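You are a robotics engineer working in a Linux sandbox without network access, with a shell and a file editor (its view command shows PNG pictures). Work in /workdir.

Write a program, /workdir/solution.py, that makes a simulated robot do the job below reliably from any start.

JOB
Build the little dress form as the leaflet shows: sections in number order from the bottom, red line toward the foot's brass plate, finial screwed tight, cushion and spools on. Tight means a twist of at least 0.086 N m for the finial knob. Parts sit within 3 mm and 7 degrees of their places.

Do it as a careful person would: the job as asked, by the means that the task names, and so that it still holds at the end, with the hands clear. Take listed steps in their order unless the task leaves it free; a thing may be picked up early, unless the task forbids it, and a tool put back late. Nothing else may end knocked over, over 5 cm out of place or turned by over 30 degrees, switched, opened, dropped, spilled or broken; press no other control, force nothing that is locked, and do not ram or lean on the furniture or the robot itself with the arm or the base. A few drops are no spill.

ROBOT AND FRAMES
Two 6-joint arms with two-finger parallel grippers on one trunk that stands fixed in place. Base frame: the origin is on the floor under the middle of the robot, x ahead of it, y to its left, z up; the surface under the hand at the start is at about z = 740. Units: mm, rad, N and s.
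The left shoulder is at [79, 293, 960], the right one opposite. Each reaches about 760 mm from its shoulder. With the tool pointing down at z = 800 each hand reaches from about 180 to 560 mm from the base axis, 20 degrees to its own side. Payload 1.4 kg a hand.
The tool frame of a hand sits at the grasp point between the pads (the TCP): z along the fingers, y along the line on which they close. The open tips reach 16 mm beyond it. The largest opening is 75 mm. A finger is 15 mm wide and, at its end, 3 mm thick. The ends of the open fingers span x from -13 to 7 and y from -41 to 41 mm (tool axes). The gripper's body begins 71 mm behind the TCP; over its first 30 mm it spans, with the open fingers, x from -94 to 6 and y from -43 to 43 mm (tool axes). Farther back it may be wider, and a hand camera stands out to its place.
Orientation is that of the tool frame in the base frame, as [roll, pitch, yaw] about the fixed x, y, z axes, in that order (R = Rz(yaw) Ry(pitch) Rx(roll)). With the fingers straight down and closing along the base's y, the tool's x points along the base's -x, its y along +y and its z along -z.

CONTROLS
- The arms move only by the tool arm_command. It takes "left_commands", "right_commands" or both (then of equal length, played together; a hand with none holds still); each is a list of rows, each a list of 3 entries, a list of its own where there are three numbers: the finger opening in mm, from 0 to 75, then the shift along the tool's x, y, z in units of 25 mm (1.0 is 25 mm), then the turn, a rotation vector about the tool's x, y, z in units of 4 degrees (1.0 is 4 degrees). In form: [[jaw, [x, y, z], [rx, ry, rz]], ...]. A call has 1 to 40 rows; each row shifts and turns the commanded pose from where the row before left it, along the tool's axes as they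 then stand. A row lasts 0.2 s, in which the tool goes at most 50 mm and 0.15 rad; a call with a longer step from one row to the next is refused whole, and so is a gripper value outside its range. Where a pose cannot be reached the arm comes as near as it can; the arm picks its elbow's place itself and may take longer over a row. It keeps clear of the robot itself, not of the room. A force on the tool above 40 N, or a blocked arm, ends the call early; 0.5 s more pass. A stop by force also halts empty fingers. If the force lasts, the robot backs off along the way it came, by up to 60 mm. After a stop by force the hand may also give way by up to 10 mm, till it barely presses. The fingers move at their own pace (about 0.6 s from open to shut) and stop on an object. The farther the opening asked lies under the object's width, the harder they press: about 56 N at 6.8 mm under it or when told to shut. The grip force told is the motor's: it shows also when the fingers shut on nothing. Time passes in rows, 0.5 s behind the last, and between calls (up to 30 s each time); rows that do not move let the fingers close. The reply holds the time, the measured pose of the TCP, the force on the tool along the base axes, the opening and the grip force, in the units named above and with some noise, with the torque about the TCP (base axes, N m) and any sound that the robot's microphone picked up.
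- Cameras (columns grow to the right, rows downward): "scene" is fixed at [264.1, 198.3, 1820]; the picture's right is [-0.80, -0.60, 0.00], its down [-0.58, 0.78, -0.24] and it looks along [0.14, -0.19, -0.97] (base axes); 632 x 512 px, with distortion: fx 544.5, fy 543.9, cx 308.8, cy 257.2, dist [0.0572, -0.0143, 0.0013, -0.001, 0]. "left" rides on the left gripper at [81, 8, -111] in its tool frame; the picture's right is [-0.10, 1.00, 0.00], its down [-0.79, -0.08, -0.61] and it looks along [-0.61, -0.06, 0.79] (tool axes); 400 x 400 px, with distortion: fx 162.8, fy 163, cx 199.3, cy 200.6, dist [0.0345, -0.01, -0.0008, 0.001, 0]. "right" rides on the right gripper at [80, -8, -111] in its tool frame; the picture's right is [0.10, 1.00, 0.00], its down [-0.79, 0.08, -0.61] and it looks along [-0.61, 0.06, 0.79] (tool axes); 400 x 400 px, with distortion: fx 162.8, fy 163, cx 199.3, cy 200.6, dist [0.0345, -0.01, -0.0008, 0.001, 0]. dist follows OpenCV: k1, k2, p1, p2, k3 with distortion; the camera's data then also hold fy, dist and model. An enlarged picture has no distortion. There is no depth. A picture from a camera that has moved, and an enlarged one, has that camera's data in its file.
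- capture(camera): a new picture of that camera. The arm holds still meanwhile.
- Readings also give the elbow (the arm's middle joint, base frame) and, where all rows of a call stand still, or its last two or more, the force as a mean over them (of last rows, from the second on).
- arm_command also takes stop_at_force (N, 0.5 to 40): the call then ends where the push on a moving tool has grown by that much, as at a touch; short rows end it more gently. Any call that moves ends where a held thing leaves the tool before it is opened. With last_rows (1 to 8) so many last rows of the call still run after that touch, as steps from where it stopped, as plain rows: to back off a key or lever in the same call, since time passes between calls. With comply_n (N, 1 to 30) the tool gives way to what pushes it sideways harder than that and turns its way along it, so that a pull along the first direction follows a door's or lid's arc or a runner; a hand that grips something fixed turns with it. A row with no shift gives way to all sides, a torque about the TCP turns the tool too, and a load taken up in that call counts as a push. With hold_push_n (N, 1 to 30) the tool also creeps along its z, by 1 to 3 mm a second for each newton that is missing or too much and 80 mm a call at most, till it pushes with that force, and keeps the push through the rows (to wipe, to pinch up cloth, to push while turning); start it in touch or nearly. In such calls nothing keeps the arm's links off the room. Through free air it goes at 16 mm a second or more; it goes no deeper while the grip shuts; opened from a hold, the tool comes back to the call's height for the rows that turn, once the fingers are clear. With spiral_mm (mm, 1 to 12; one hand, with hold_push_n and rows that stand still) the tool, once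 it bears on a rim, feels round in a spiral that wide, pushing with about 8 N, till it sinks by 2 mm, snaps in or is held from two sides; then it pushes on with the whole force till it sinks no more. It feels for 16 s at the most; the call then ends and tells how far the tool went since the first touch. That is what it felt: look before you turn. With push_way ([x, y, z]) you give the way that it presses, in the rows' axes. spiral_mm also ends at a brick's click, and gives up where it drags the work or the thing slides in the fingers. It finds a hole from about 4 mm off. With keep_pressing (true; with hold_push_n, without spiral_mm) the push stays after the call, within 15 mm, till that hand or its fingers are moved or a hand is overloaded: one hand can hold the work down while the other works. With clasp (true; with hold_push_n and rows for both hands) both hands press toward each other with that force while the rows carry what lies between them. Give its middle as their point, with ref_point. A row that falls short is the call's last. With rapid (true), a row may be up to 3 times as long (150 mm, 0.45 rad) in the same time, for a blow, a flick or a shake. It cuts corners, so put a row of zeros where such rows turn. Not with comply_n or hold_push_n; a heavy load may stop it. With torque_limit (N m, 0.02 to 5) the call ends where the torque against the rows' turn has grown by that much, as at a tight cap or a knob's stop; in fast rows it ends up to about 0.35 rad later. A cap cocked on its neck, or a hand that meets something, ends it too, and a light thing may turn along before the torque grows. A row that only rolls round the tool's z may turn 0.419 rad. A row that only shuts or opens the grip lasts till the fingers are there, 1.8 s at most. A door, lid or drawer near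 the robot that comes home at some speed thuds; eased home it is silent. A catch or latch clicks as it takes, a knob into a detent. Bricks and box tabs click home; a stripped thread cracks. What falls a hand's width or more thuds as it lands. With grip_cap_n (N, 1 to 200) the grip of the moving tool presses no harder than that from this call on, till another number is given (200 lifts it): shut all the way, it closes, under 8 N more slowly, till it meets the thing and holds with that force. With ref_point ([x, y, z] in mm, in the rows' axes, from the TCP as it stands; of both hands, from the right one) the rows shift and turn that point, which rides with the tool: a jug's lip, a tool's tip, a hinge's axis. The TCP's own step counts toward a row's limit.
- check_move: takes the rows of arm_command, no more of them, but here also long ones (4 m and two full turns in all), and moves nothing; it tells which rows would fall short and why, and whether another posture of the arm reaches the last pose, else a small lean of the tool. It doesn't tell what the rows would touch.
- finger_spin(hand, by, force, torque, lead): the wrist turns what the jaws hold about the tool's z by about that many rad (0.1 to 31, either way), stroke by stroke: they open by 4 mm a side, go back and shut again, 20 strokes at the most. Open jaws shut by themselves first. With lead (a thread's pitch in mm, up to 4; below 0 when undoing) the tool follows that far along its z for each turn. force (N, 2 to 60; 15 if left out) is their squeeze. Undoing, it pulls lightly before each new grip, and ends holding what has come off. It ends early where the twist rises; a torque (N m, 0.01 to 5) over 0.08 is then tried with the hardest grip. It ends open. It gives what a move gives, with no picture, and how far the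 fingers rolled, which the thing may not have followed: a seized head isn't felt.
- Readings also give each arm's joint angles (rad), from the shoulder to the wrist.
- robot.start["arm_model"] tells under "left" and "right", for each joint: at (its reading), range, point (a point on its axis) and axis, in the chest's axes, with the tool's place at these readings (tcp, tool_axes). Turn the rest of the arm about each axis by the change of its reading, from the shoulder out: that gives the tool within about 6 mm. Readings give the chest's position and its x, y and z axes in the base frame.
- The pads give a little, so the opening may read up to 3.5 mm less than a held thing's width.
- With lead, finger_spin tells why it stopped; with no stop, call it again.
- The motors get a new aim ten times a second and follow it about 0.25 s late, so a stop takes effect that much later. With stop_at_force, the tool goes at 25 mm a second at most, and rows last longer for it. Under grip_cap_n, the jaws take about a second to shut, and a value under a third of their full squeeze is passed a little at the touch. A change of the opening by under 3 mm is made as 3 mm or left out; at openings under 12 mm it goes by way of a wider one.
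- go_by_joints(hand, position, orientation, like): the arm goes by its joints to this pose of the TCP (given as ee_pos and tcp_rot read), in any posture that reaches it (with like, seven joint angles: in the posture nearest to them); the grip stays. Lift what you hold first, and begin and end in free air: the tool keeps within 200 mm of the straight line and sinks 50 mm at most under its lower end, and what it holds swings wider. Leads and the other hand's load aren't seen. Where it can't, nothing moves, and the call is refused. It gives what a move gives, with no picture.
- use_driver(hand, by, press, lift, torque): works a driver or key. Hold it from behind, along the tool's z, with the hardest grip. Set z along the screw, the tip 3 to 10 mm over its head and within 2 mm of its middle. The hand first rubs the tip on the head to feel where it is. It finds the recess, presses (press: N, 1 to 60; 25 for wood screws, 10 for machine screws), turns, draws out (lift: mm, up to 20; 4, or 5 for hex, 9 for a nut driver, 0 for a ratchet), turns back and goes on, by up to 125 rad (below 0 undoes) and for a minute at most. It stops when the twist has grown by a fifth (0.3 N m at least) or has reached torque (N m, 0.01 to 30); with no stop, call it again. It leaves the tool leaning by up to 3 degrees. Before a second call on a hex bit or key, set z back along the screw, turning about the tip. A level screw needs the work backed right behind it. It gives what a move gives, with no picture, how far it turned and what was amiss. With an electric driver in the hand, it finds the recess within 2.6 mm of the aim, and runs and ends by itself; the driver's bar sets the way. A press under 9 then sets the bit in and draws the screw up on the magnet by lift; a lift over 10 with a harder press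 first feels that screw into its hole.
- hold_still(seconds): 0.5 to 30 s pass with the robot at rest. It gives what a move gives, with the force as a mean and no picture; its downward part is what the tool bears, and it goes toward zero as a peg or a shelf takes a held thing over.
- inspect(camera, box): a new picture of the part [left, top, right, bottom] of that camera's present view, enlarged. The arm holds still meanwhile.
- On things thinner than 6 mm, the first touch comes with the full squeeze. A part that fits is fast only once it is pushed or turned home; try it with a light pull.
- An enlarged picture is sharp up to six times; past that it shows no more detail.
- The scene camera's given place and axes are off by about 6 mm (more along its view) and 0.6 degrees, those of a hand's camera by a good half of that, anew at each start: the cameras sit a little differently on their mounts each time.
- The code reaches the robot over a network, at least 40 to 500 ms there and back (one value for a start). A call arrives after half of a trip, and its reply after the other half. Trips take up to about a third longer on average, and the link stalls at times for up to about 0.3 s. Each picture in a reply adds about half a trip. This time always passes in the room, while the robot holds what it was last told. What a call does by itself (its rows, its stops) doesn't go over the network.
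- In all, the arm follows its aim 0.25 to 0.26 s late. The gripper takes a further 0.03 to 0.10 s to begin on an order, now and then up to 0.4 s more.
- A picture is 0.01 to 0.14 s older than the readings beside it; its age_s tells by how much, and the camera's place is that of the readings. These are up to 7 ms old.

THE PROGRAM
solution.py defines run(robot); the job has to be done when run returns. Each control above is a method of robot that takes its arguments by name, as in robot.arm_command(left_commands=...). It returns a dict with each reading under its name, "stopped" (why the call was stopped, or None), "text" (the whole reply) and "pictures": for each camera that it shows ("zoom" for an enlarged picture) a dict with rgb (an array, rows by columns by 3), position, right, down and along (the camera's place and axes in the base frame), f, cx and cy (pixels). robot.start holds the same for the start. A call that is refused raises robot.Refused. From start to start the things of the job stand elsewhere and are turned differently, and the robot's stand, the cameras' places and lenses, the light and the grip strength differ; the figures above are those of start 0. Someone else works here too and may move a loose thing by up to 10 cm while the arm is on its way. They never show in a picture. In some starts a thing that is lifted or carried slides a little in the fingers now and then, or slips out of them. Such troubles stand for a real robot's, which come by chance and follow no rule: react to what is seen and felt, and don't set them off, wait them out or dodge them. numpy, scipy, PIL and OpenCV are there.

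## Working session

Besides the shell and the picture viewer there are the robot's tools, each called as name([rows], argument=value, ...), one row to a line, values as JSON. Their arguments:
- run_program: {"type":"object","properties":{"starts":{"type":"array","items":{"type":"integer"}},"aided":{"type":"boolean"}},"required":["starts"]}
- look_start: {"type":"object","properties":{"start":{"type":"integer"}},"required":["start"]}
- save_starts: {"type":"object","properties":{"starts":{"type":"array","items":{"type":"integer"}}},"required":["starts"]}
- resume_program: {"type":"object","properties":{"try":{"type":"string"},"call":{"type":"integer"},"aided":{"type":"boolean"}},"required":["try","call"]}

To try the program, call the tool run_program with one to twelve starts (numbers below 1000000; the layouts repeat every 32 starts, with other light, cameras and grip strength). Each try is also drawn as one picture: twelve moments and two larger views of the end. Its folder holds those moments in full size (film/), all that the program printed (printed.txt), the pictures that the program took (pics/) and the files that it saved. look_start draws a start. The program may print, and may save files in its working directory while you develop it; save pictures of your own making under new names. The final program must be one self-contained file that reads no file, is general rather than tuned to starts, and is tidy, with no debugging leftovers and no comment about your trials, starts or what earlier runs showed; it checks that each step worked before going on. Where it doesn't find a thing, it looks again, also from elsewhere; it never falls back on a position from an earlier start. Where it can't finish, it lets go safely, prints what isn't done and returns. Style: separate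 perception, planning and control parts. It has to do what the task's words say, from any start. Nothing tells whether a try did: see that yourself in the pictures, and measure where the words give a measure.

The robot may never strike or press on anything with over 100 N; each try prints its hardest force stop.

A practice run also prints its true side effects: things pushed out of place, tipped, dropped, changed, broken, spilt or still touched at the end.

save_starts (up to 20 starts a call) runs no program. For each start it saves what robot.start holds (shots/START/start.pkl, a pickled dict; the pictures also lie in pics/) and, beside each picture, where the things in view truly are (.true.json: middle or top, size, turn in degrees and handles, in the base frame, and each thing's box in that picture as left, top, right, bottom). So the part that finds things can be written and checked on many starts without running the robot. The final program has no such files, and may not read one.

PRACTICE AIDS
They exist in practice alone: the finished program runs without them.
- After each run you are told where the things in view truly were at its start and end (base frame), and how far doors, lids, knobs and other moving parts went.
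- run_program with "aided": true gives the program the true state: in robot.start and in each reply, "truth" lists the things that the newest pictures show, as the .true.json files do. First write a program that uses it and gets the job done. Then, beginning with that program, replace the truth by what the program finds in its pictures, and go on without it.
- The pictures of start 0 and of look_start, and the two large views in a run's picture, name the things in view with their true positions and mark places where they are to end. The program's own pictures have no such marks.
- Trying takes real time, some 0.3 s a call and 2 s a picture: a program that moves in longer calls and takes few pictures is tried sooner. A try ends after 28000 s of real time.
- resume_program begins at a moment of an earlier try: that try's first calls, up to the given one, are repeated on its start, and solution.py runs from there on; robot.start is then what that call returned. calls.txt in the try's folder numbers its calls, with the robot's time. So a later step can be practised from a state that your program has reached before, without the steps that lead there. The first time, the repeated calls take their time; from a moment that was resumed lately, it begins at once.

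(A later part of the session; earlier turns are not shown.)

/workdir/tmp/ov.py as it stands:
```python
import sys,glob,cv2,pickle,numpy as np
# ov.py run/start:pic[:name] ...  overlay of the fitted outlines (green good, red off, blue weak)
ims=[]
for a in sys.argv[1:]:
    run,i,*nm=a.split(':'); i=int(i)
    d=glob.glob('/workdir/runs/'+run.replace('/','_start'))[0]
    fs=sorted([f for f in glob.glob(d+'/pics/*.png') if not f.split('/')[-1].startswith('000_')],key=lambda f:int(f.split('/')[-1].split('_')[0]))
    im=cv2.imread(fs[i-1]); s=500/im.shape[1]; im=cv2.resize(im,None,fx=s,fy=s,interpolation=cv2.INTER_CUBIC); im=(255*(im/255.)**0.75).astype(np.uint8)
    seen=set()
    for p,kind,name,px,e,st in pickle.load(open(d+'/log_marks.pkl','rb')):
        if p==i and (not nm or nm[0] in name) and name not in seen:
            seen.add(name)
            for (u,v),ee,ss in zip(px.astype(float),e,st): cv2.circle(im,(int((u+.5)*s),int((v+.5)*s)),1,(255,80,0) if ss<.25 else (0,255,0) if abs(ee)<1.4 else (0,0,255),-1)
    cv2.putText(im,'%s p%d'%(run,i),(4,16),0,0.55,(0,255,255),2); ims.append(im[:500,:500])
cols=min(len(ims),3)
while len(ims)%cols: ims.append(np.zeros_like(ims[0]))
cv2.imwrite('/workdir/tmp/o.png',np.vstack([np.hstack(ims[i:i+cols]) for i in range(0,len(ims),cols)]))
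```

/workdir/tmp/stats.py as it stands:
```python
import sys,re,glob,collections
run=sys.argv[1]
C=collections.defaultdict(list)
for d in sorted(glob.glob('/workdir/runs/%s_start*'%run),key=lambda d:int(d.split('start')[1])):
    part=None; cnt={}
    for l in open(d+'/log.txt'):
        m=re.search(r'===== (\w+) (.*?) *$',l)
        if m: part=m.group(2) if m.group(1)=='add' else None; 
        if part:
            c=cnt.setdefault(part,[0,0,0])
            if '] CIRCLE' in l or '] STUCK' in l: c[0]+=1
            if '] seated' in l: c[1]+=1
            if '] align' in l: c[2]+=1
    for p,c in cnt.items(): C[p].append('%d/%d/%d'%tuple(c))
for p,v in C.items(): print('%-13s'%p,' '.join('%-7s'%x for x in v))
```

View /workdir/tmp/o.png

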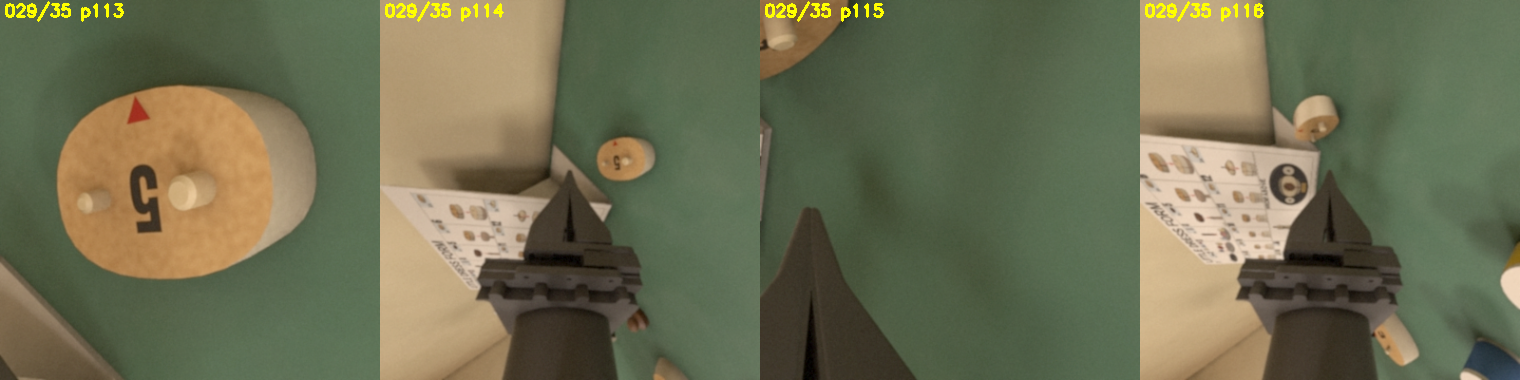

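```bash
cd /workdir; cat tmp/ctx.py; python3 tmp/ctx.py 029/45 "SETBACK the section 7" 9 3 | cut -c1-170 | head -70
```

```text
import sys,re,glob
# ctx.py run/start pattern before after [nth...]
f=glob.glob('/workdir/runs/'+sys.argv[1].replace('/','_start'))[0]+'/log.txt'; L=[l.rstrip() for l in open(f) if 'TRUTH' not in l]
hits=[i for i,l in enumerate(L) if re.search(sys.argv[2],l)]
for n in map(int,sys.argv[5:] or [0]):
    i=hits[n]
    for l in L[max(0,i-int(sys.argv[3])):i+int(sys.argv[4])+1]: print(re.sub(r' +',' ',l)[:170])
    print('--')
[c264 p105 t409] measure section 7 q=0.95 n=334 px=0.27 True 3.33 chi=0
[c266 p106 t414] settle [-0.7 -1.5 -2.1]
[c269 p107 t417] measure section 7 q=0.70 n=154 px=0.28 True 1.76 chi=1
[c269 p107 t417] at [-0.3 -2.5 -1.5]
[c270 p107 t418] again glide [0.4 1.1 0.4]
[c271 p107 t420] gripped section 7 gap 6.50 width 7.73 force [-2.8 1.6 0.5] moved [0.2 1.3 0.2]
[c274 p108 t423] measure section 7 q=0.39 n=115 px=0.28 False 4.07 chi=1
[c274 p108 t423] measure section 7 q=0.40 n=119 px=0.28 False 9.08 chi=1
[c274 p108 t423] measure section 7 q=0.36 n=114 px=0.28 False 20.31 chi=1
[c274 p108 t423] SETBACK the section 7 isn't in the hand as it should be
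[c279 p110 t427] measure section 7 q=0.29 n=107 px=0.28 False 6.43 chi=1
[c279 p110 t427] measure section 7 q=0.39 n=136 px=0.28 False 17.47 chi=1
[c279 p110 t427] measure section 7 q=0.35 n=121 px=0.28 False 40.30 chi=1
--
```

```bash
cd /workdir; python3 tmp/ctx.py 029/65 "SETBACK" 32 3 | cut -c1-170 | grep -v "measure" | head -50; python3 tmp/ctx.py 029/79 "arm was blocked" 8 6 0 | cut -c1-170 | head -40
```

```text
[c272 p105 t424] align [-1.5 -1.6 23.6 -0.6 0.5 -0. ]
[c274 p106 t428] align [-0.9 -0.2 27. 0.1 0. -0. ]
[c275 p106 t434] down 17.50 [-2.2 -1. 17.3] force [-0.8 -0.1 2.1]
[c276 p106 t438] down 17.50 [-1.9 -1.4 17.4] force [-0.1 0.4 3.6]
[c277 p106 t442] down 17.50 [-1.1 -0.5 17.1] force [0.2 0.5 3.5]
[c279 p107 t443] seated [-0.3 -0.7 17.4 0. -0.1 0. ]
[c282 p108 t449] align [ 0.9 1.7 27. 0.5 -0.1 0. ]
[c284 p109 t453] align [ 0.1 -1. 25.3 -0. 0.1 -0. ]
[c285 p109 t459] down 17.50 [-3. -0.8 17. ] force [-1. 0.5 1. ]
[c286 p109 t463] down 17.50 [-1.7 -3.5 17.3] force [-0.5 -0.7 3.1]
[c287 p109 t467] down 17.50 [-1.9 -1.7 17.3] force [-0.8 1.2 2.6]
[c289 p110 t468] seated [-1.9 -1.8 17.6 -0.6 0.4 0. ]
[c292 p111 t474] align [-0.2 -0.8 25.7 0.2 0.1 0. ]
[c293 p111 t480] down 17.50 [-1.5 -2.3 16.9] force [-0.3 1. 1.1]
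[c294 p111 t484] down 17.50 [-1.6 -1.5 17.2] force [-0.5 1. 4.3]
[c295 p111 t488] down 17.50 [-0.2 -1.9 17.1] force [-1. 1. 2.4]
[c297 p112 t489] seated [-0.6 -0.3 18. -0. 0.5 -0. ]
[c298 p112 t491] SETBACK the cushion won't go on
--
[c157 p75 t275] measure pole q=0.65 n=93 px=0.81 True 0.78 chi=3
[c157 p75 t275] measure neck q=0.77 n=23 px=1.90 True 0.79 chi=1
[c158 p75 t282] settle [1.3 0.8 2.7]
[c160 p76 t283] measure foot q=0.65 n=227 px=0.50 True 2.05 chi=2
[c160 p76 t283] at [-2.1 -1. -5.5]
[c161 p76 t286] again glide [-0.2 2.1 0. ]
[c162 p76 t287] gripped foot gap 19.80 width 20.00 force [-0.6 -0.3 1.7] moved [ 0.3 0.1 -0.5]
[c165 p76 t293] hoist 11.50 [-2.5 -1.2 5.6] [ -1.1 -0.3 -12.6]
[c166 p76 t295] STOPPED arm_command stopped in row 2 (right hand): the arm was blocked; the commanded pose is now the measured one
[c166 p76 t295] SETBACK stopped in row 2 (right hand): the arm was blocked; the commanded pose is now the measured one
[c169 p77 t300] measure shoulder q=0.81 n=53 px=1.57 False 1.41 chi=60
[c169 p77 t300] measure pole q=0.28 n=40 px=0.84 False 1.19 chi=60
[c169 p77 t300] measure neck q=0.34 n=10 px=1.93 False 1.48 chi=60
[c170 p78 t300] measure neck q=0.10 n=17 px=0.33 False 3.84 chi=60
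[c170 p78 t300] measure neck q=0.95 n=157 px=0.33 False 10.72 chi=55
--
```

```bash
cd /workdir; python3 tmp/ov.py 029/45:107:section 029/45:108:section 029/45:110:section 029/65:107:cush 029/65:110:cush 029/65:112:cush; grep -n "section 7\|=====\|SETBACK\|down" runs/029_start45/log.txt | awk -F'[c ]' '{print}' | sed -n '/c274/,/c330/p' | cut -c1-150 | head -50
```

```text
329:[c274 p108 t423] measure section 7 q=0.39 n=115 px=0.28 False 4.07  chi=1
330:[c274 p108 t423] measure section 7 q=0.40 n=119 px=0.28 False 9.08  chi=1
331:[c274 p108 t423] measure section 7 q=0.36 n=114 px=0.28 False 20.31  chi=1
332:[c274 p108 t423] SETBACK the section 7 isn't in the hand as it should be 
333:[c279 p110 t427] measure section 7 q=0.29 n=107 px=0.28 False 6.43  chi=1
334:[c279 p110 t427] measure section 7 q=0.39 n=136 px=0.28 False 17.47  chi=1
335:[c279 p110 t427] measure section 7 q=0.35 n=121 px=0.28 False 40.30  chi=1
340:[c283 p112 t433] measure section 7 q=0.48 n=156 px=0.28 False 4.07  chi=2
341:[c283 p112 t433] measure section 7 q=0.48 n=155 px=0.28 False 9.08  chi=2
342:[c283 p112 t433] measure section 7 q=0.55 n=133 px=0.28 False 20.31  chi=2
343:[c283 p112 t433] SETBACK the section 7 isn't in the hand as it should be 
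348:[c287 p114 t437] measure section 7 q=0.31 n=82 px=0.28 False 6.43  chi=1
349:[c287 p114 t437] measure section 7 q=0.31 n=83 px=0.28 False 17.47  chi=1
350:[c287 p114 t437] measure section 7 q=0.24 n=83 px=0.28 False 40.30  chi=1
355:[c291 p116 t441] measure section 7 q=0.48 n=171 px=0.28 False 4.07  chi=2
356:[c291 p116 t441] measure section 7 q=0.47 n=174 px=0.28 False 9.08  chi=2
357:[c291 p116 t441] measure section 7 q=0.49 n=179 px=0.28 False 20.31  chi=2
358:[c291 p116 t441] SETBACK the section 7 isn't in the hand as it should be 
362:[c295 p118 t444] measure section 7 q=0.26 n=67 px=0.28 False 6.43  chi=1
363:[c295 p118 t444] measure section 7 q=0.17 n=45 px=0.28 False 17.47  chi=1
364:[c295 p118 t444] measure section 7 q=0.28 n=81 px=0.28 False 40.30  chi=1
368:[c299 p120 t451] measure section 7 q=0.68 n=180 px=0.28 True 4.07  chi=0
372:[c303 p120 t466] down [-0.  -0.3  0.4] [-1.2 -0.9  1. ] 
373:[c306 p121 t469] measure section 7 q=0.97 n=370 px=0.28 True 4.19  chi=0
374:[c306 p121 t469] ===== make_handy section 7 
375:[c306 p121 t469] plan section 7 fit left 3.98 0.38 0.00 
376:[c306 p121 t469] ===== add blue spool 
402:[c327 p129 t515] down 31.90 [-1.2  0.1 27.4] force [0.  0.3 0.1] 
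403:[c329 p129 t524] down -0.50 [ 0.5 -2.1 -0.1] force [0.5 0.3 3.1] 
410:[c334 p131 t529] ===== add cushion 
430:[c360 p138 t581] down 17.50 [ 0.3  0.2 12.9] force [ 1.1 -2.1 -1.1] 
431:[c361 p138 t587] down -0.50 [ 1.5  0.4 -0.6] force [ 0.9 -1.2  0.5] 
438:[c366 p140 t592] ===== add yellow spool 
466:[c393 p150 t643] down 31.90 [ 0.7  0.3 29.9] force [ 1.3 -1.4 -0.6] 
467:[c394 p150 t647] down 31.90 [ 0.6  0.4 25.9] force [ 1.3 -0.5 -0.3] 
468:[c396 p150 t656] down -0.50 [ 0.8  0.7 -0.8] force [ 1.8 -2.1  1.3] 
475:[c401 p152 t661] ===== add pole 
479:[c405 p154 t666] measure section 7 q=0.88 n=94 px=1.48 True 1.30  chi=3
497:[c423 p159 t706] down 15.50 [-0.1 -0.9 11.5] force [-0.6 -0.7  0. ] 
498:[c424 p159 t712] down -0.50 [-0.6  0.4  0.2] force [ 0.5 -1.2  1.4] 
505:[c429 p161 t716] ===== add hem board 
529:[c450 p170 t760] down 10.20 [-4.1 -2.4  0.9] force [ 0.2  0.1 -0.8] 
530:[c451 p170 t765] down -0.50 [-1.  -0.9 -0.9] force [ 1.  -0.3  4.3] 
537:[c456 p172 t768] ===== add section 1 
560:[c484 p180 t829] down 5.50 [ 2.5 -0.7  1.3] force [1.  1.2 0.7] 
561:[c485 p180 t834] down -0.50 [ 1.3  0.9 -0.2] force [-0.2 -0.5  2.2] 
568:[c490 p182 t838] ===== add section 2 
572:[c496 p184 t848] measure section 7 q=0.80 n=32 px=2.69 True 1.11  chi=2
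585:[c509 p189 t880] down 5.50 [-3.  -2.3  1. ] force [-1.3  0.8  0. ] 
586:[c510 p189 t884] down -0.50 [ 0.2 -0.6  0.4] force [ 0.2 -0.7  2.8] 
```

View /workdir/tmp/o.png

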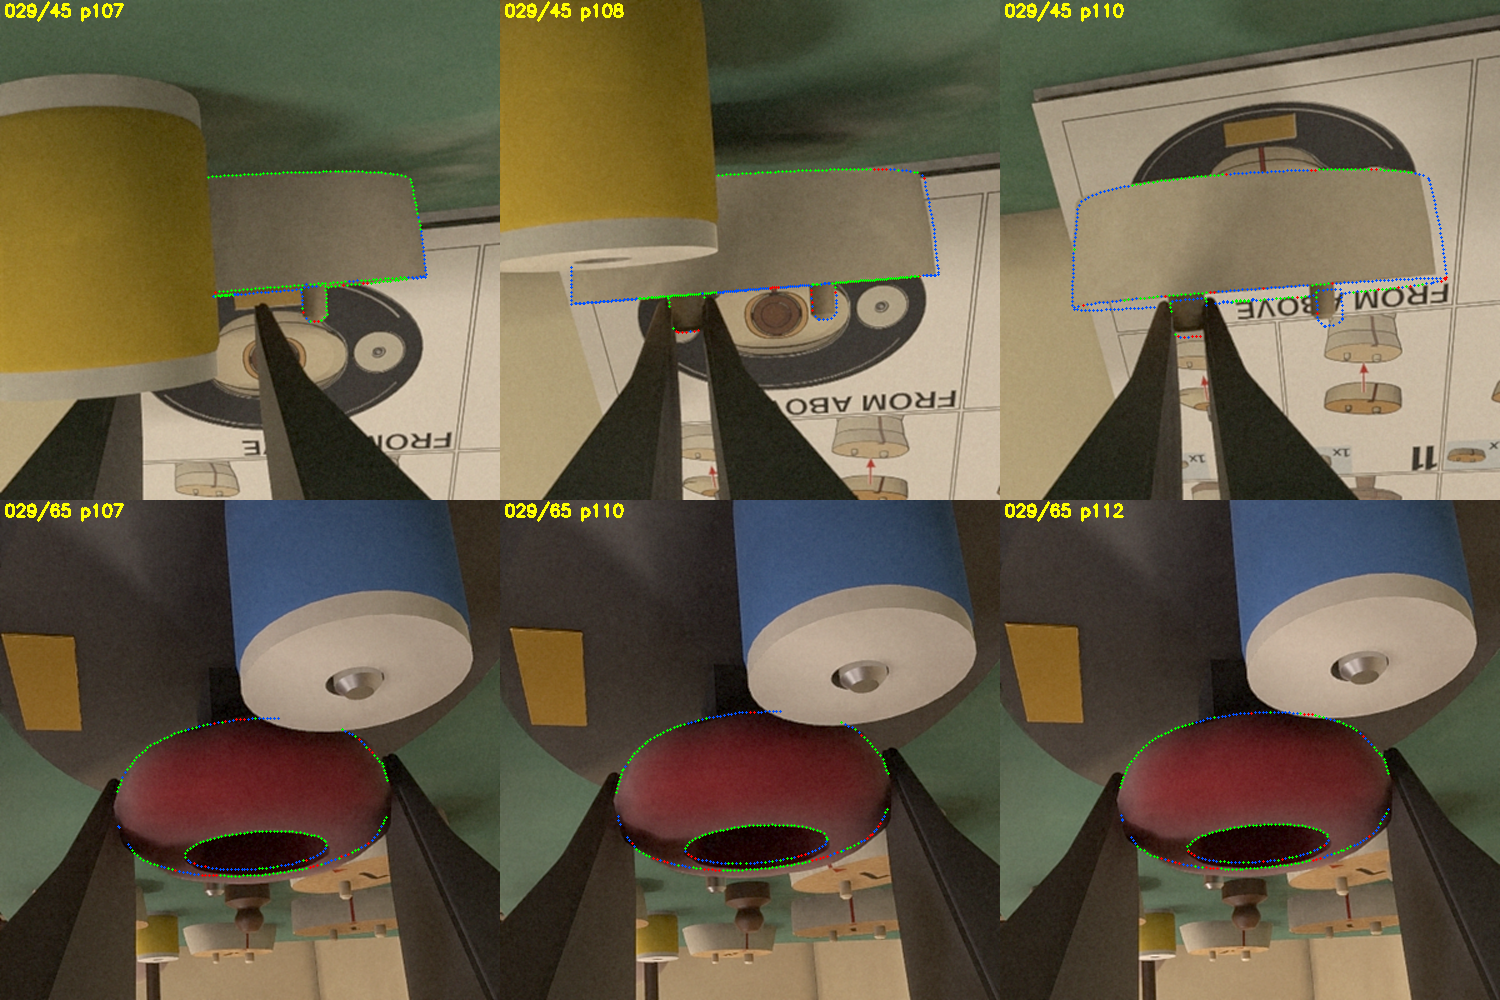

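```bash
cd /workdir; for d in runs/027_start* runs/029_start*; do echo -n "$(basename $d): "; awk '/===== add cushion/{f=1} /===== add yellow/{f=0} f&&/gripped|\] down|seated|SETBACK/' $d/log.txt | sed -E 's/^\[c[0-9]+ p[0-9]+ t[0-9]+\] //; s/force.*//; s/gripped cushion //; s/ +/ /g' | tr '\n' '|' | cut -c1-330; echo; done; python3 tmp/stats.py 029
```

```text
027_start32: gap 56.90 width 57.80 |down 17.50 [-1.2 -0.8 10.6] |down -0.50 [0.1 0.5 0.5] |seated [-1.5 0.3 0.3 -0.1 -0.1 0. ] |

027_start33: gap 56.00 width 57.80 |down 17.50 [-3.2 -0.2 18. ] |down 17.50 [ 1.3 -1.7 12.8] |down -0.50 [ 1. 0.8 -1. ] |seated [ 1.8 0.6 -1.3 -0.5 2. 0. ] |

027_start34: gap 56.90 width 57.80 |down 17.50 [-0.8 0.1 13.8] |down -0.50 [-1.2 -2.3 -0.4] |seated [-0.9 -0.4 -0. -0.4 -0.2 -0. ] |

027_start35: gap 55.10 width 57.80 |down 17.50 [ 0.8 -1.6 17.7] |down 17.50 [ 0.5 -1.1 17.6] |down 17.50 [ 0.7 -0.6 17.7] |seated [-0.9 -1.8 17.4 -0.6 -0.1 0. ] |down 17.50 [ 2. 1.3 13.5] |down -0.50 [2.9 0.7 0.1] |seated [ 2.1 1.4 -0.7 -0. -0.4 0. ] |

027_start36: gap 56.80 width 57.80 |down 17.50 [-1.9 0.1 17.2] |down 17.50 [-3.4 -2.3 14.6] |down -0.50 [ 1.6 -1.4 -1.1] |seated [ 2.3 -0.7 -0. -0.6 -2.6 -0. ] |

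027_start37: gap 57.00 width 57.80 |down 17.50 [-1.2 -0.2 12.9] |down -0.50 [-0.4 -0.8 -0.6] |seated [ 1. 0.5 0.1 -0.6 -0.7 0. ] |

027_start39: gap 55.90 width 57.80 |down 17.50 [ 0.3 1.5 14.3] |down -0.50 [-0.4 0.9 -1. ] |seated [-0.5 0.1 -0.3 2.5 -0.4 0. ] |

027_start40: gap 56.60 width 57.80 |down 17.50 [-1. -0.8 9.3] |down -0.50 [-1.2 -1.7 -1.1] |seated [-0.5 0.3 -0.3 0.5 0.1 -0. ] |

027_start44: gap 56.40 width 57.80 |down 17.50 [-0.4 0.1 11.2] |down -0.50 [-0.7 -0.5 -0.7] |seated [ 0.2 -0.3 0.3 0.1 -0.1 -0. ] |

027_start45: gap 55.90 width 57.80 |down 17.50 [-2.4 2.4 17.8] |down 17.50 [-3. 0.7 17.7] |down 17.50 [-2.2 0.7 18.1] |seated [-2.5 -0.5 18.1 -0.7 0.6 0. ] |down 17.50 [-1.1 1.4 13.3] |down -0.50 [-0.7 -1. -2. ] |seated [ 0.4 0.2 -0.4 0.4 0.1 -0. ] |

027_start46: gap 56.30 width 57.80 |down 17.50 [-1.4 -1.8 10. ] |down -0.50 [-1. -0.5 -0.8] |seated [-0.5 0.5 0.4 1.1 1.5 -0. ] |

027_start47: gap 55.90 width 57.80 |down 17.50 [-1.1 0.3 13.4] |down -0.50 [-0.7 -0.7 -1. ] |seated [-0.2 -0.2 -0. -0. 0.1 0. ] |

029_start35: 
029_start44: gap 56.70 width 57.80 |down 17.50 [-0.4 0.2 13.3] |down -0.50 [ 0.6 -0.5 -0.8] |seated [ 0.8 -0.3 -0.4 -0.3 -0.6 0. ] |

029_start45: gap 56.40 width 57.80 |down 17.50 [ 0.3 0.2 12.9] |down -0.50 [ 1.5 0.4 -0.6] |seated [ 1.4 0.8 -0.5 0.3 -0.8 0. ] |

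029_start46: gap 56.30 width 57.80 |down 17.50 [-2.4 -1.1 13.1] |down -0.50 [-1.4 -2.2 -0.1] |seated [-0.7 -0.1 0.1 -0.6 1.7 -0. ] |

029_start65: gap 55.20 width 57.80 |down 17.50 [-2.2 -1. 17.3] |down 17.50 [-1.9 -1.4 17.4] |down 17.50 [-1.1 -0.5 17.1] |seated [-0.3 -0.7 17.4 0. -0.1 0. ] |down 17.50 [-3. -0.8 17. ] |down 17.50 [-1.7 -3.5 17.3] |down 17.50 [-1.9 -1.7 17.3] |seated [-1.9 -1.8 17.6 -0.6 0.4 0. ] |down 17.50 [-1.5 -2.3 16.9] |down 17.50 [-1.6 -1.5 17.2] |do

029_start66: gap 55.80 width 57.80 |down 17.50 [-0.2 -0.5 13.3] |down -0.50 [-0.7 0.7 -0.5] |seated [-0.2 0.3 -0.1 -0.2 0.1 0. ] |

029_start69: gap 56.90 width 57.80 |down 17.50 [-0.2 -1.3 13.4] |down -0.50 [-0. 0.2 -0.2] |seated [-0.1 0.7 -0.2 -0.2 -0.6 -0. ] |

029_start70: gap 56.90 width 57.80 |down 17.50 [-1.6 -1. 10.8] |down -0.50 [ 0.2 -1. -0.6] |seated [0.4 1.2 0.7 0.1 0.2 0. ] |

029_start73: gap 57.10 width 57.80 |down 17.50 [-0.3 -0.4 12.2] |down -0.50 [-0. 0.2 -0.9] |seated [-0. 0.1 -0.6 0.3 -0.4 0. ] |

029_start74: gap 56.50 width 57.80 |down 17.50 [-0. 0.6 12.7] |down -0.50 [ 0.4 -1.2 -0.6] |seated [-0.4 0.6 -0.3 -0.4 -0.4 -0. ] |

029_start75: gap 55.70 width 57.80 |down 17.50 [ 0.2 0.3 11.7] |down -0.50 [ 0.2 0.4 -0.2] |seated [ 0.2 0.3 -0. -0.1 0.2 -0. ] |

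029_start79: gap 55.80 width 57.80 |down 17.50 [ 1.4 2.3 19.3] |down 17.50 [-0.8 0.9 13.1] |down -0.50 [-0.8 -0.7 -0.5] |seated [-0.9 0.3 0.3 -0.1 -0. 0. ] |

blue spool    0/1/4   0/1/2   0/1/1   0/1/2   0/1/1   0/1/4   0/1/1   0/1/1   0/1/2   0/1/3   0/1/2  
cushion       0/1/1   0/1/1   0/1/1   0/4/7   0/1/3   0/1/1   0/1/2   0/1/1   0/1/1   0/1/2   0/1/3  
yellow spool  0/1/1   0/1/4   0/1/1   0/1/2   0/1/1   0/1/1   0/1/1   0/1/3   0/1/1   0/1/4   0/1/1  
pole          0/1/4   0/1/1   0/1/1   0/1/1   0/1/2   0/1/4   0/1/1   0/1/1   0/1/4   0/1/4   0/1/4  
hem board     0/1/1   0/1/3   0/1/1   0/2/8   0/1/3   0/1/4   0/1/2   0/1/1   0/1/1   0/1/1   0/1/1  
section 1     0/1/1   0/1/2   0/1/4   0/1/2   0/1/2   0/1/2   0/1/2   0/1/1   0/1/2   0/1/2   0/1/2  
section 2     0/1/1   0/1/1   0/1/2   0/1/1   0/1/1   0/1/1   0/1/1   0/1/4   0/1/1   0/1/4   0/1/2  
section 3     0/1/3   0/1/1   0/1/1   0/1/1   0/1/2   0/1/1   0/1/2   0/1/2   0/1/2   0/1/1   0/1/2  
section 4     0/1/1   0/1/1   0/1/2   0/1/1   0/1/3   0/1/1   0/1/1   0/1/1   0/1/2   0/1/2   0/1/1  
section 5     0/1/2   0/1/3   0/1/3   0/1/3   0/1/2   0/1/2   0/1/2   0/1/3   0/1/2   0/1/1   0/1/2  
section 6     0/1/1   0/1/1   0/1/3   0/1/2   0/1/1   0/1/3   0/1/1   0/1/1   0/1/1   0/1/1   0/1/3  
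section 7     0/1/1   0/1/3   0/1/4   0/1/3   0/1/2   0/1/1   0/1/3   0/1/3   0/1/1   0/1/2   0/1/1  
shoulder      0/1/1   0/1/2   0/1/2   0/1/2   0/1/1   0/1/2   0/1/4   0/1/2   0/1/1   0/1/1   0/1/2  
neck          0/1/2   0/1/2   0/1/1   0/1/1   0/1/2   0/1/1   0/1/1   0/1/2   0/1/1   0/1/2   0/1/1  
finial        0/1/2   0/1/2   0/1/1   0/1/2   0/1/3   0/1/1   0/1/1   0/1/4   0/1/1   0/1/2   0/1/2  
```

```bash
cd /workdir; awk '/===== add cushion/{f=1} /===== add yellow/{f=0} f' runs/029_start65/log.txt | grep "cushion\|foot\|align" | cut -c1-130 | sed -n 1,70p
```

```text
[c248 p98 t379] ===== add cushion 
[c248 p98 t379] plan cushion fit left 4.37 0.58 0.00 
[c254 p99 t392] measure cushion q=0.84 n=262 px=0.22 True 2.81  chi=2
[c259 p101 t400] measure cushion q=0.76 n=232 px=0.23 True 1.55  chi=4
[c263 p101 t409] gripped cushion gap 55.20 width 57.80 force [ 0.  -0.1  0.3] moved [-0.3 -1.8  0.9] 
[c266 p102 t412] measure cushion q=0.76 n=214 px=0.22 True 3.31  chi=3
[c266 p102 t412] lifted cushion gap 55.20 force [ 1.6  0.3 -0.2] slid [ 1.1 -0.   0.6 -0.9  2.5 -0. ] 
[c269 p103 t419] measure cushion q=0.74 n=211 px=0.23 True 2.38  chi=0
[c270 p104 t419] measure cushion q=0.75 n=163 px=0.31 True 0.88  chi=0
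[c270 p104 t419] measure foot q=0.80 n=154 px=0.34 True 3.64  chi=1
[c272 p105 t424] measure cushion q=0.76 n=193 px=0.27 True 0.88  chi=0
[c272 p105 t424] measure foot q=0.83 n=70 px=0.28 True 1.25  chi=5
[c272 p105 t424] align [-1.5 -1.6 23.6 -0.6  0.5 -0. ] 
[c274 p106 t428] measure cushion q=0.71 n=175 px=0.27 True 0.87  chi=0
[c274 p106 t428] measure foot q=0.86 n=89 px=0.29 True 1.01  chi=13
[c274 p106 t428] align [-0.9 -0.2 27.   0.1  0.  -0. ] 
[c279 p107 t443] measure cushion q=0.67 n=157 px=0.27 True 0.87  chi=0
[c279 p107 t443] measure foot q=0.76 n=59 px=0.28 True 1.11  chi=2
[c282 p108 t449] measure cushion q=0.75 n=180 px=0.28 True 0.86  chi=0
[c282 p108 t449] measure foot q=0.79 n=83 px=0.29 True 1.10  chi=3
[c282 p108 t449] align [ 0.9  1.7 27.   0.5 -0.1  0. ] 
[c284 p109 t453] measure cushion q=0.71 n=181 px=0.27 True 0.87  chi=0
[c284 p109 t453] measure foot q=0.83 n=77 px=0.28 True 0.95  chi=4
[c284 p109 t453] align [ 0.1 -1.  25.3 -0.   0.1 -0. ] 
[c289 p110 t468] measure cushion q=0.69 n=164 px=0.27 True 0.86  chi=0
[c289 p110 t468] measure foot q=0.81 n=66 px=0.28 True 1.05  chi=1
[c292 p111 t474] measure cushion q=0.69 n=176 px=0.27 True 0.86  chi=0
[c292 p111 t474] measure foot q=0.83 n=78 px=0.28 True 1.07  chi=2
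[c292 p111 t474] align [-0.2 -0.8 25.7  0.2  0.1  0. ] 
[c297 p112 t489] measure cushion q=0.67 n=169 px=0.27 True 0.86  chi=0
[c297 p112 t489] measure foot q=0.77 n=63 px=0.28 True 1.09  chi=5
[c298 p112 t491] SETBACK the cushion won't go on 
[c301 p113 t494] measure foot q=0.82 n=189 px=1.02 True 1.26  chi=4
[c302 p114 t494] measure cushion q=0.92 n=262 px=0.23 True 4.69  chi=1
[c306 p116 t501] measure cushion q=0.75 n=212 px=0.23 True 2.38  chi=4
[c311 p117 t511] measure cushion q=0.87 n=267 px=0.22 True 3.76  chi=3
[c311 p117 t511] ===== add cushion 
[c311 p117 t511] plan cushion fit left 3.68 0.38 0.00 
[c314 p118 t521] measure cushion q=0.87 n=274 px=0.22 True 2.50  chi=3
[c319 p120 t531] measure cushion q=0.85 n=262 px=0.23 True 1.40  chi=1
[c320 p120 t534] gripped cushion gap 56.80 width 57.80 force [-1.   1.2  0.7] moved [1.  0.4 1.1] 
[c322 p121 t535] measure cushion q=0.74 n=226 px=0.23 True 3.31  chi=3
[c322 p121 t535] lifted cushion gap 56.80 force [ 1.5  0.3 -1.2] slid [ 1.7 -0.2 -1.3 -0.   4.4  0. ] 
[c325 p122 t542] measure cushion q=0.83 n=256 px=0.23 True 2.38  chi=7
[c326 p123 t542] measure cushion q=0.94 n=241 px=0.30 True 0.88  chi=2
[c326 p123 t542] measure foot q=0.79 n=149 px=0.35 True 3.41  chi=1
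[c328 p124 t547] measure cushion q=0.86 n=248 px=0.27 True 0.88  chi=0
[c328 p124 t547] measure foot q=0.80 n=91 px=0.30 True 1.31  chi=4
[c328 p124 t547] align [-1.3 -0.8 26.7  0.1  0.2  0. ] 
[c330 p125 t551] measure cushion q=0.84 n=245 px=0.27 True 0.87  chi=0
[c330 p125 t551] measure foot q=0.82 n=89 px=0.29 True 0.99  chi=10
[c330 p125 t551] align [-0.8  0.1 24.  -0.   0.1 -0. ] 
[c334 p126 t564] measure cushion q=0.86 n=217 px=0.27 True 0.87  chi=0
[c334 p126 t564] measure foot q=0.67 n=102 px=0.27 True 1.16  chi=2
[c337 p127 t567] measure cushion q=0.86 n=254 px=0.27 True 2.39  chi=1
[c337 p127 t567] measure foot q=0.73 n=132 px=0.27 True 1.14  chi=2
```

```bash
cd /workdir; awk '/arm was blocked/{f=1} f' runs/029_start79/log.txt | grep -v "measure\|TRUTH" | cut -c1-170 | head -30; echo; grep -h "hoist" runs/029_start*/log.txt | cut -c1-100; echo; for s in 69 73 75 79; do echo == $s; grep -A14 "left the tool" runs/029_start$s/log.txt | grep -v "measure\|TRUTH\|STOPPED" | cut -c1-150; done
```

```text
[c170 p78 t300] GONE neck 
[c171 p79 t300] identify [575.  152.5 750. ] 32.49183 section 5 0.10 r0.58 | section 6 0.10 r0.71 | hem board 0.08 r1.00 | hem board 0.07 r1.00 
[c176 p80 t313] ===== find foot 
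[c181 p82 t319] identify [525.  -12.5 750. ] 54.788857 foot 1.01 r1.00 | foot 0.68 r1.00 
[c182 p83 t319] identify [567.5 147.5 750. ] 31.745089 section 4 0.14 r0.65 | section 3 0.11 r0.56 | section 3 0.11 r0.56 | section 5 0.10 r0.95 
[c183 p84 t319] identify [ 647.5 -240.   750. ] 12.996994 neck 0.94 r0.93 | neck 0.49 r1.00 | neck 0.42 r0.85 | neck 0.33 r1.00 
[c183 p84 t319] ===== place_foot foot 
[c183 p84 t319] plan foot fit right 3.39 0.48 0.00 
[c188 p86 t334] settle [ 2.4 -2.1  0.8] 
[c189 p86 t338] settle [1.3 0.8 3. ] 
[c191 p87 t340] at [-1.8 -1.3 -5.8] 
[c192 p87 t342] again glide [-0.5  0.8  0.3] 
[c193 p87 t344] gripped foot gap 20.00 width 20.00 force [1.4 1.2 1.6] moved [ 0.5 -0.7  1.2] 
[c196 p87 t349] hoist 11.50 [-4.5 -1.4  3.2] [ -0.6  -0.2 -10.9] 
[c197 p88 t349] lifted foot gap 20.00 force [ -0.6  -0.2 -10.9] slid [-0.  -0.1  1.4 -0.1 -0.1 -0. ] 
[c202 p90 t365] settle [-2.9 -4.6 -1.6] 
[c203 p90 t370] settle [-3. -2. -2.] 
[c206 p90 t375] down [-4.4 -2.2 -1.9] [-1.9 -0.5 -2.6] 
[c210 p91 t381] ===== make_handy section 5 
[c210 p91 t381] plan section 5 fit right 6.86 0.10 0.00 
[c210 p91 t381] ===== make_handy blue spool 
[c210 p91 t381] plan blue spool fit right 1.94 0.38 0.00 
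[c210 p91 t381] ===== make_handy section 6 
[c210 p91 t381] plan section 6 fit None inf None None 
[c210 p91 t381] plan section 6 lift left 4.74 0.10 0.00 
[c210 p91 t381] plan section 6 slide right 10.64 0.90 0.00 
[c217 p93 t408] settle [-0.4  1.5 -2.7] 
[c219 p94 t410] at [ 3.4 -0.3  0.6] 
[c220 p94 t412] again glide [0.  0.1 0.2] 
[c221 p94 t414] gripped section 6 gap 56.40 width 55.86 force [-0.2 -0.2 -0.3] moved [-0.7 -0.7  0.1] 

[c172 p80 t220] hoist 11.50 [4.2 2.1 2.8] [  0.5   1.4 -11.4] 
[c168 p78 t237] hoist 11.50 [ 2.3 -2.3  5.1] [ -1.8   1.1 -11.9] 
[c169 p78 t238] hoist 12.53 [-1.2  0.8 -4.2] [  2.7  -1.7 -10.8] 
[c172 p76 t237] hoist 11.50 [3.8 0.1 4.1] [  4.1  -2.  -12.5] 
[c178 p79 t242] hoist 11.50 [5.7 3.5 5.5] [ -1.4  -0.8 -11.3] 
[c179 p79 t243] hoist 12.60 [2.6 0.7 3.1] [ -4.5  -2.1 -11.3] 
[c199 p84 t276] hoist 11.50 [ 1.9 -0.   6.2] [ -3.   -0.1 -11.9] 
[c200 p84 t277] hoist 12.75 [-1.8 -1.2 -2.9] [  3.9   1.9 -11.9] 
[c158 p68 t246] hoist 11.50 [1.4 0.9 4.7] [ -0.1  -0.5 -10.9] 
[c171 p78 t266] hoist 11.50 [-2.  -0.3  1.9] [  2.8   1.  -11.3] 
[c160 p68 t226] hoist 11.50 [ 1.3 -1.2  3.4] [  1.4  -1.1 -11.6] 
[c183 p76 t284] hoist 11.50 [-1.8  1.3  5.5] [  0.8   2.3 -11.9] 
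[c184 p76 t285] hoist 12.60 [-2.2 -1.  -0.1] [ -1.7  -2.3 -11.4] 
[c178 p79 t253] hoist 11.50 [-3.4 -1.9  1.4] [  0.2   0.2 -11.4] 
[c190 p83 t259] hoist 11.50 [-1.1 -1.1  6.8] [ -2.8  -1.7 -11.7] 
[c191 p83 t260] hoist 12.86 [-7.5 -2.9 -5.7] [  2.9   1.1 -11. ] 
[c192 p83 t262] hoist 11.73 [-3.1 -2.8 -0.6] [  4.7   2.1 -10.8] 
[c165 p76 t293] hoist 11.50 [-2.5 -1.2  5.6] [ -1.1  -0.3 -12.6] 
[c196 p87 t349] hoist 11.50 [-4.5 -1.4  3.2] [ -0.6  -0.2 -10.9] 

== 69
[c503 p197 t982] SETBACK the section 6 isn't in the hand as it should be 
[c504 p197 t984] DROPPED section 6 
[c506 p199 t984] identify [332.5 150.  750. ] 33.905163 section 6 1.12 r1.00 | section 6 0.44 r1.00 | section 6 0.39 r0.61 | section 1 0.37 r0.77 
[c506 p199 t984] ===== add section 6 
[c506 p199 t984] plan section 6 fit left 3.92 0.68 0.00 
== 73
[c365 p135 t688] DROPPED hem board 
[c368 p137 t690] identify [ 427.5 -422.5  750. ] 28.677155 hem board 1.09 r1.00 | hem board 0.78 r0.60 | hem board 0.67 r0.60 | hem board 0.63 r1.00 
[c368 p137 t690] ===== add hem board 
[c368 p137 t690] plan hem board fit right 2.57 0.10 0.00 
[c373 p139 t700] settle [-3.3 -1.2 -2.5] 
[c374 p139 t705] settle [2.3 1.8 1.3] 
[c376 p140 t706] at [0.1 0.  0.2] 
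[c377 p140 t710] gripped hem board gap 55.40 width 56.00 force [-0.5 -0.1  2.4] moved [ 0.  -0.   1.5] 
--
[c495 p184 t936] DROPPED section 4 
[c498 p186 t938] identify [367.5 432.5 750. ] 22.494541 section 4 1.15 r1.00 | section 4 0.53 r1.00 | section 5 0.33 r0.72 | section 3 0.23 r0.62 
[c498 p186 t938] ===== add section 4 
[c498 p186 t938] plan section 4 fit left 4.38 0.68 0.00 
[c503 p188 t949] settle [-1.8  0.5 -1.4] 
[c505 p189 t950] at [-0.7  1.3  0.3] 
[c506 p189 t953] gripped section 4 gap 46.20 width 46.62 force [-1.  -0.3 -0.2] moved [ 0.4 -0.   1.2] 
[c514 p192 t963] SETBACK the section 4 isn't in the hand as it should be 
[c515 p192 t965] DROPPED section 4 
[c517 p193 t967] ===== find section 4 
[c521 p195 t972] identify [332.5 550.  750. ] 6.8096285 [] 
[c522 p196 t972] identify [362.5 422.5 750. ] 28.970655 section 4 1.12 r1.00 | section 4 0.44 r1.00 | section 5 0.24 r0.76 | section 5 0.17 r0.76 
[c522 p196 t972] ===== add section 4 
[c522 p196 t972] plan section 4 fit left 5.64 0.38 0.00 
== 75
[c524 p200 t904] TEXT time: 904.0
left_ee_pos: [250.5, 430.2, 999.3]
left_tcp_rot: [3.142, 0.192, -2.541]
left_force: [0.7, -0.3, -0.3]
left_torque: [0.02, -0.02, -0.02]
left_finger_gap: 60.0
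left_grasp_force: 0.1
left_joint angles: [-0.6, -0.164, 0.0, 1.883, 1.23, 1.571, 0.0]
left_elbow: [41.0, 287.1, 1220.0]
right_ee_pos: [445.8, -115.4, 947.6]
right_tcp_rot: [-3.068, 0.372, -1.668]
right_force: [-2.9, -1.0, -1.5]
right_torque: [0.02, -0.05, 0.02]
right_finger_gap: 22.3
--
[c525 p200 t905] DROPPED section 5 
[c526 p201 t905] ===== find section 5 
[c530 p203 t909] identify [760.  95. 750.] 40.078777 shoulder 0.16 r0.65 | section 5 0.14 r0.98 | section 5 0.13 r0.98 | section 5 0.13 r1.00 
== 79
[c548 p212 t1197] SETBACK the section 6 isn't in the hand as it should be 
[c549 p212 t1199] DROPPED section 6 
[c552 p214 t1201] identify [387.5 392.5 750. ] 7.213257 [] 
[c552 p214 t1201] ===== find section 6 
[c557 p216 t1209] identify [567.5 150.  750. ] 29.37132 section 2 0.18 r0.56 | section 5 0.17 r1.00 | section 5 0.17 r1.00 | section 4 0.14 r0.70 
[c558 p217 t1209] identify [387.5 390.  750. ] 6.805545 [] 
```

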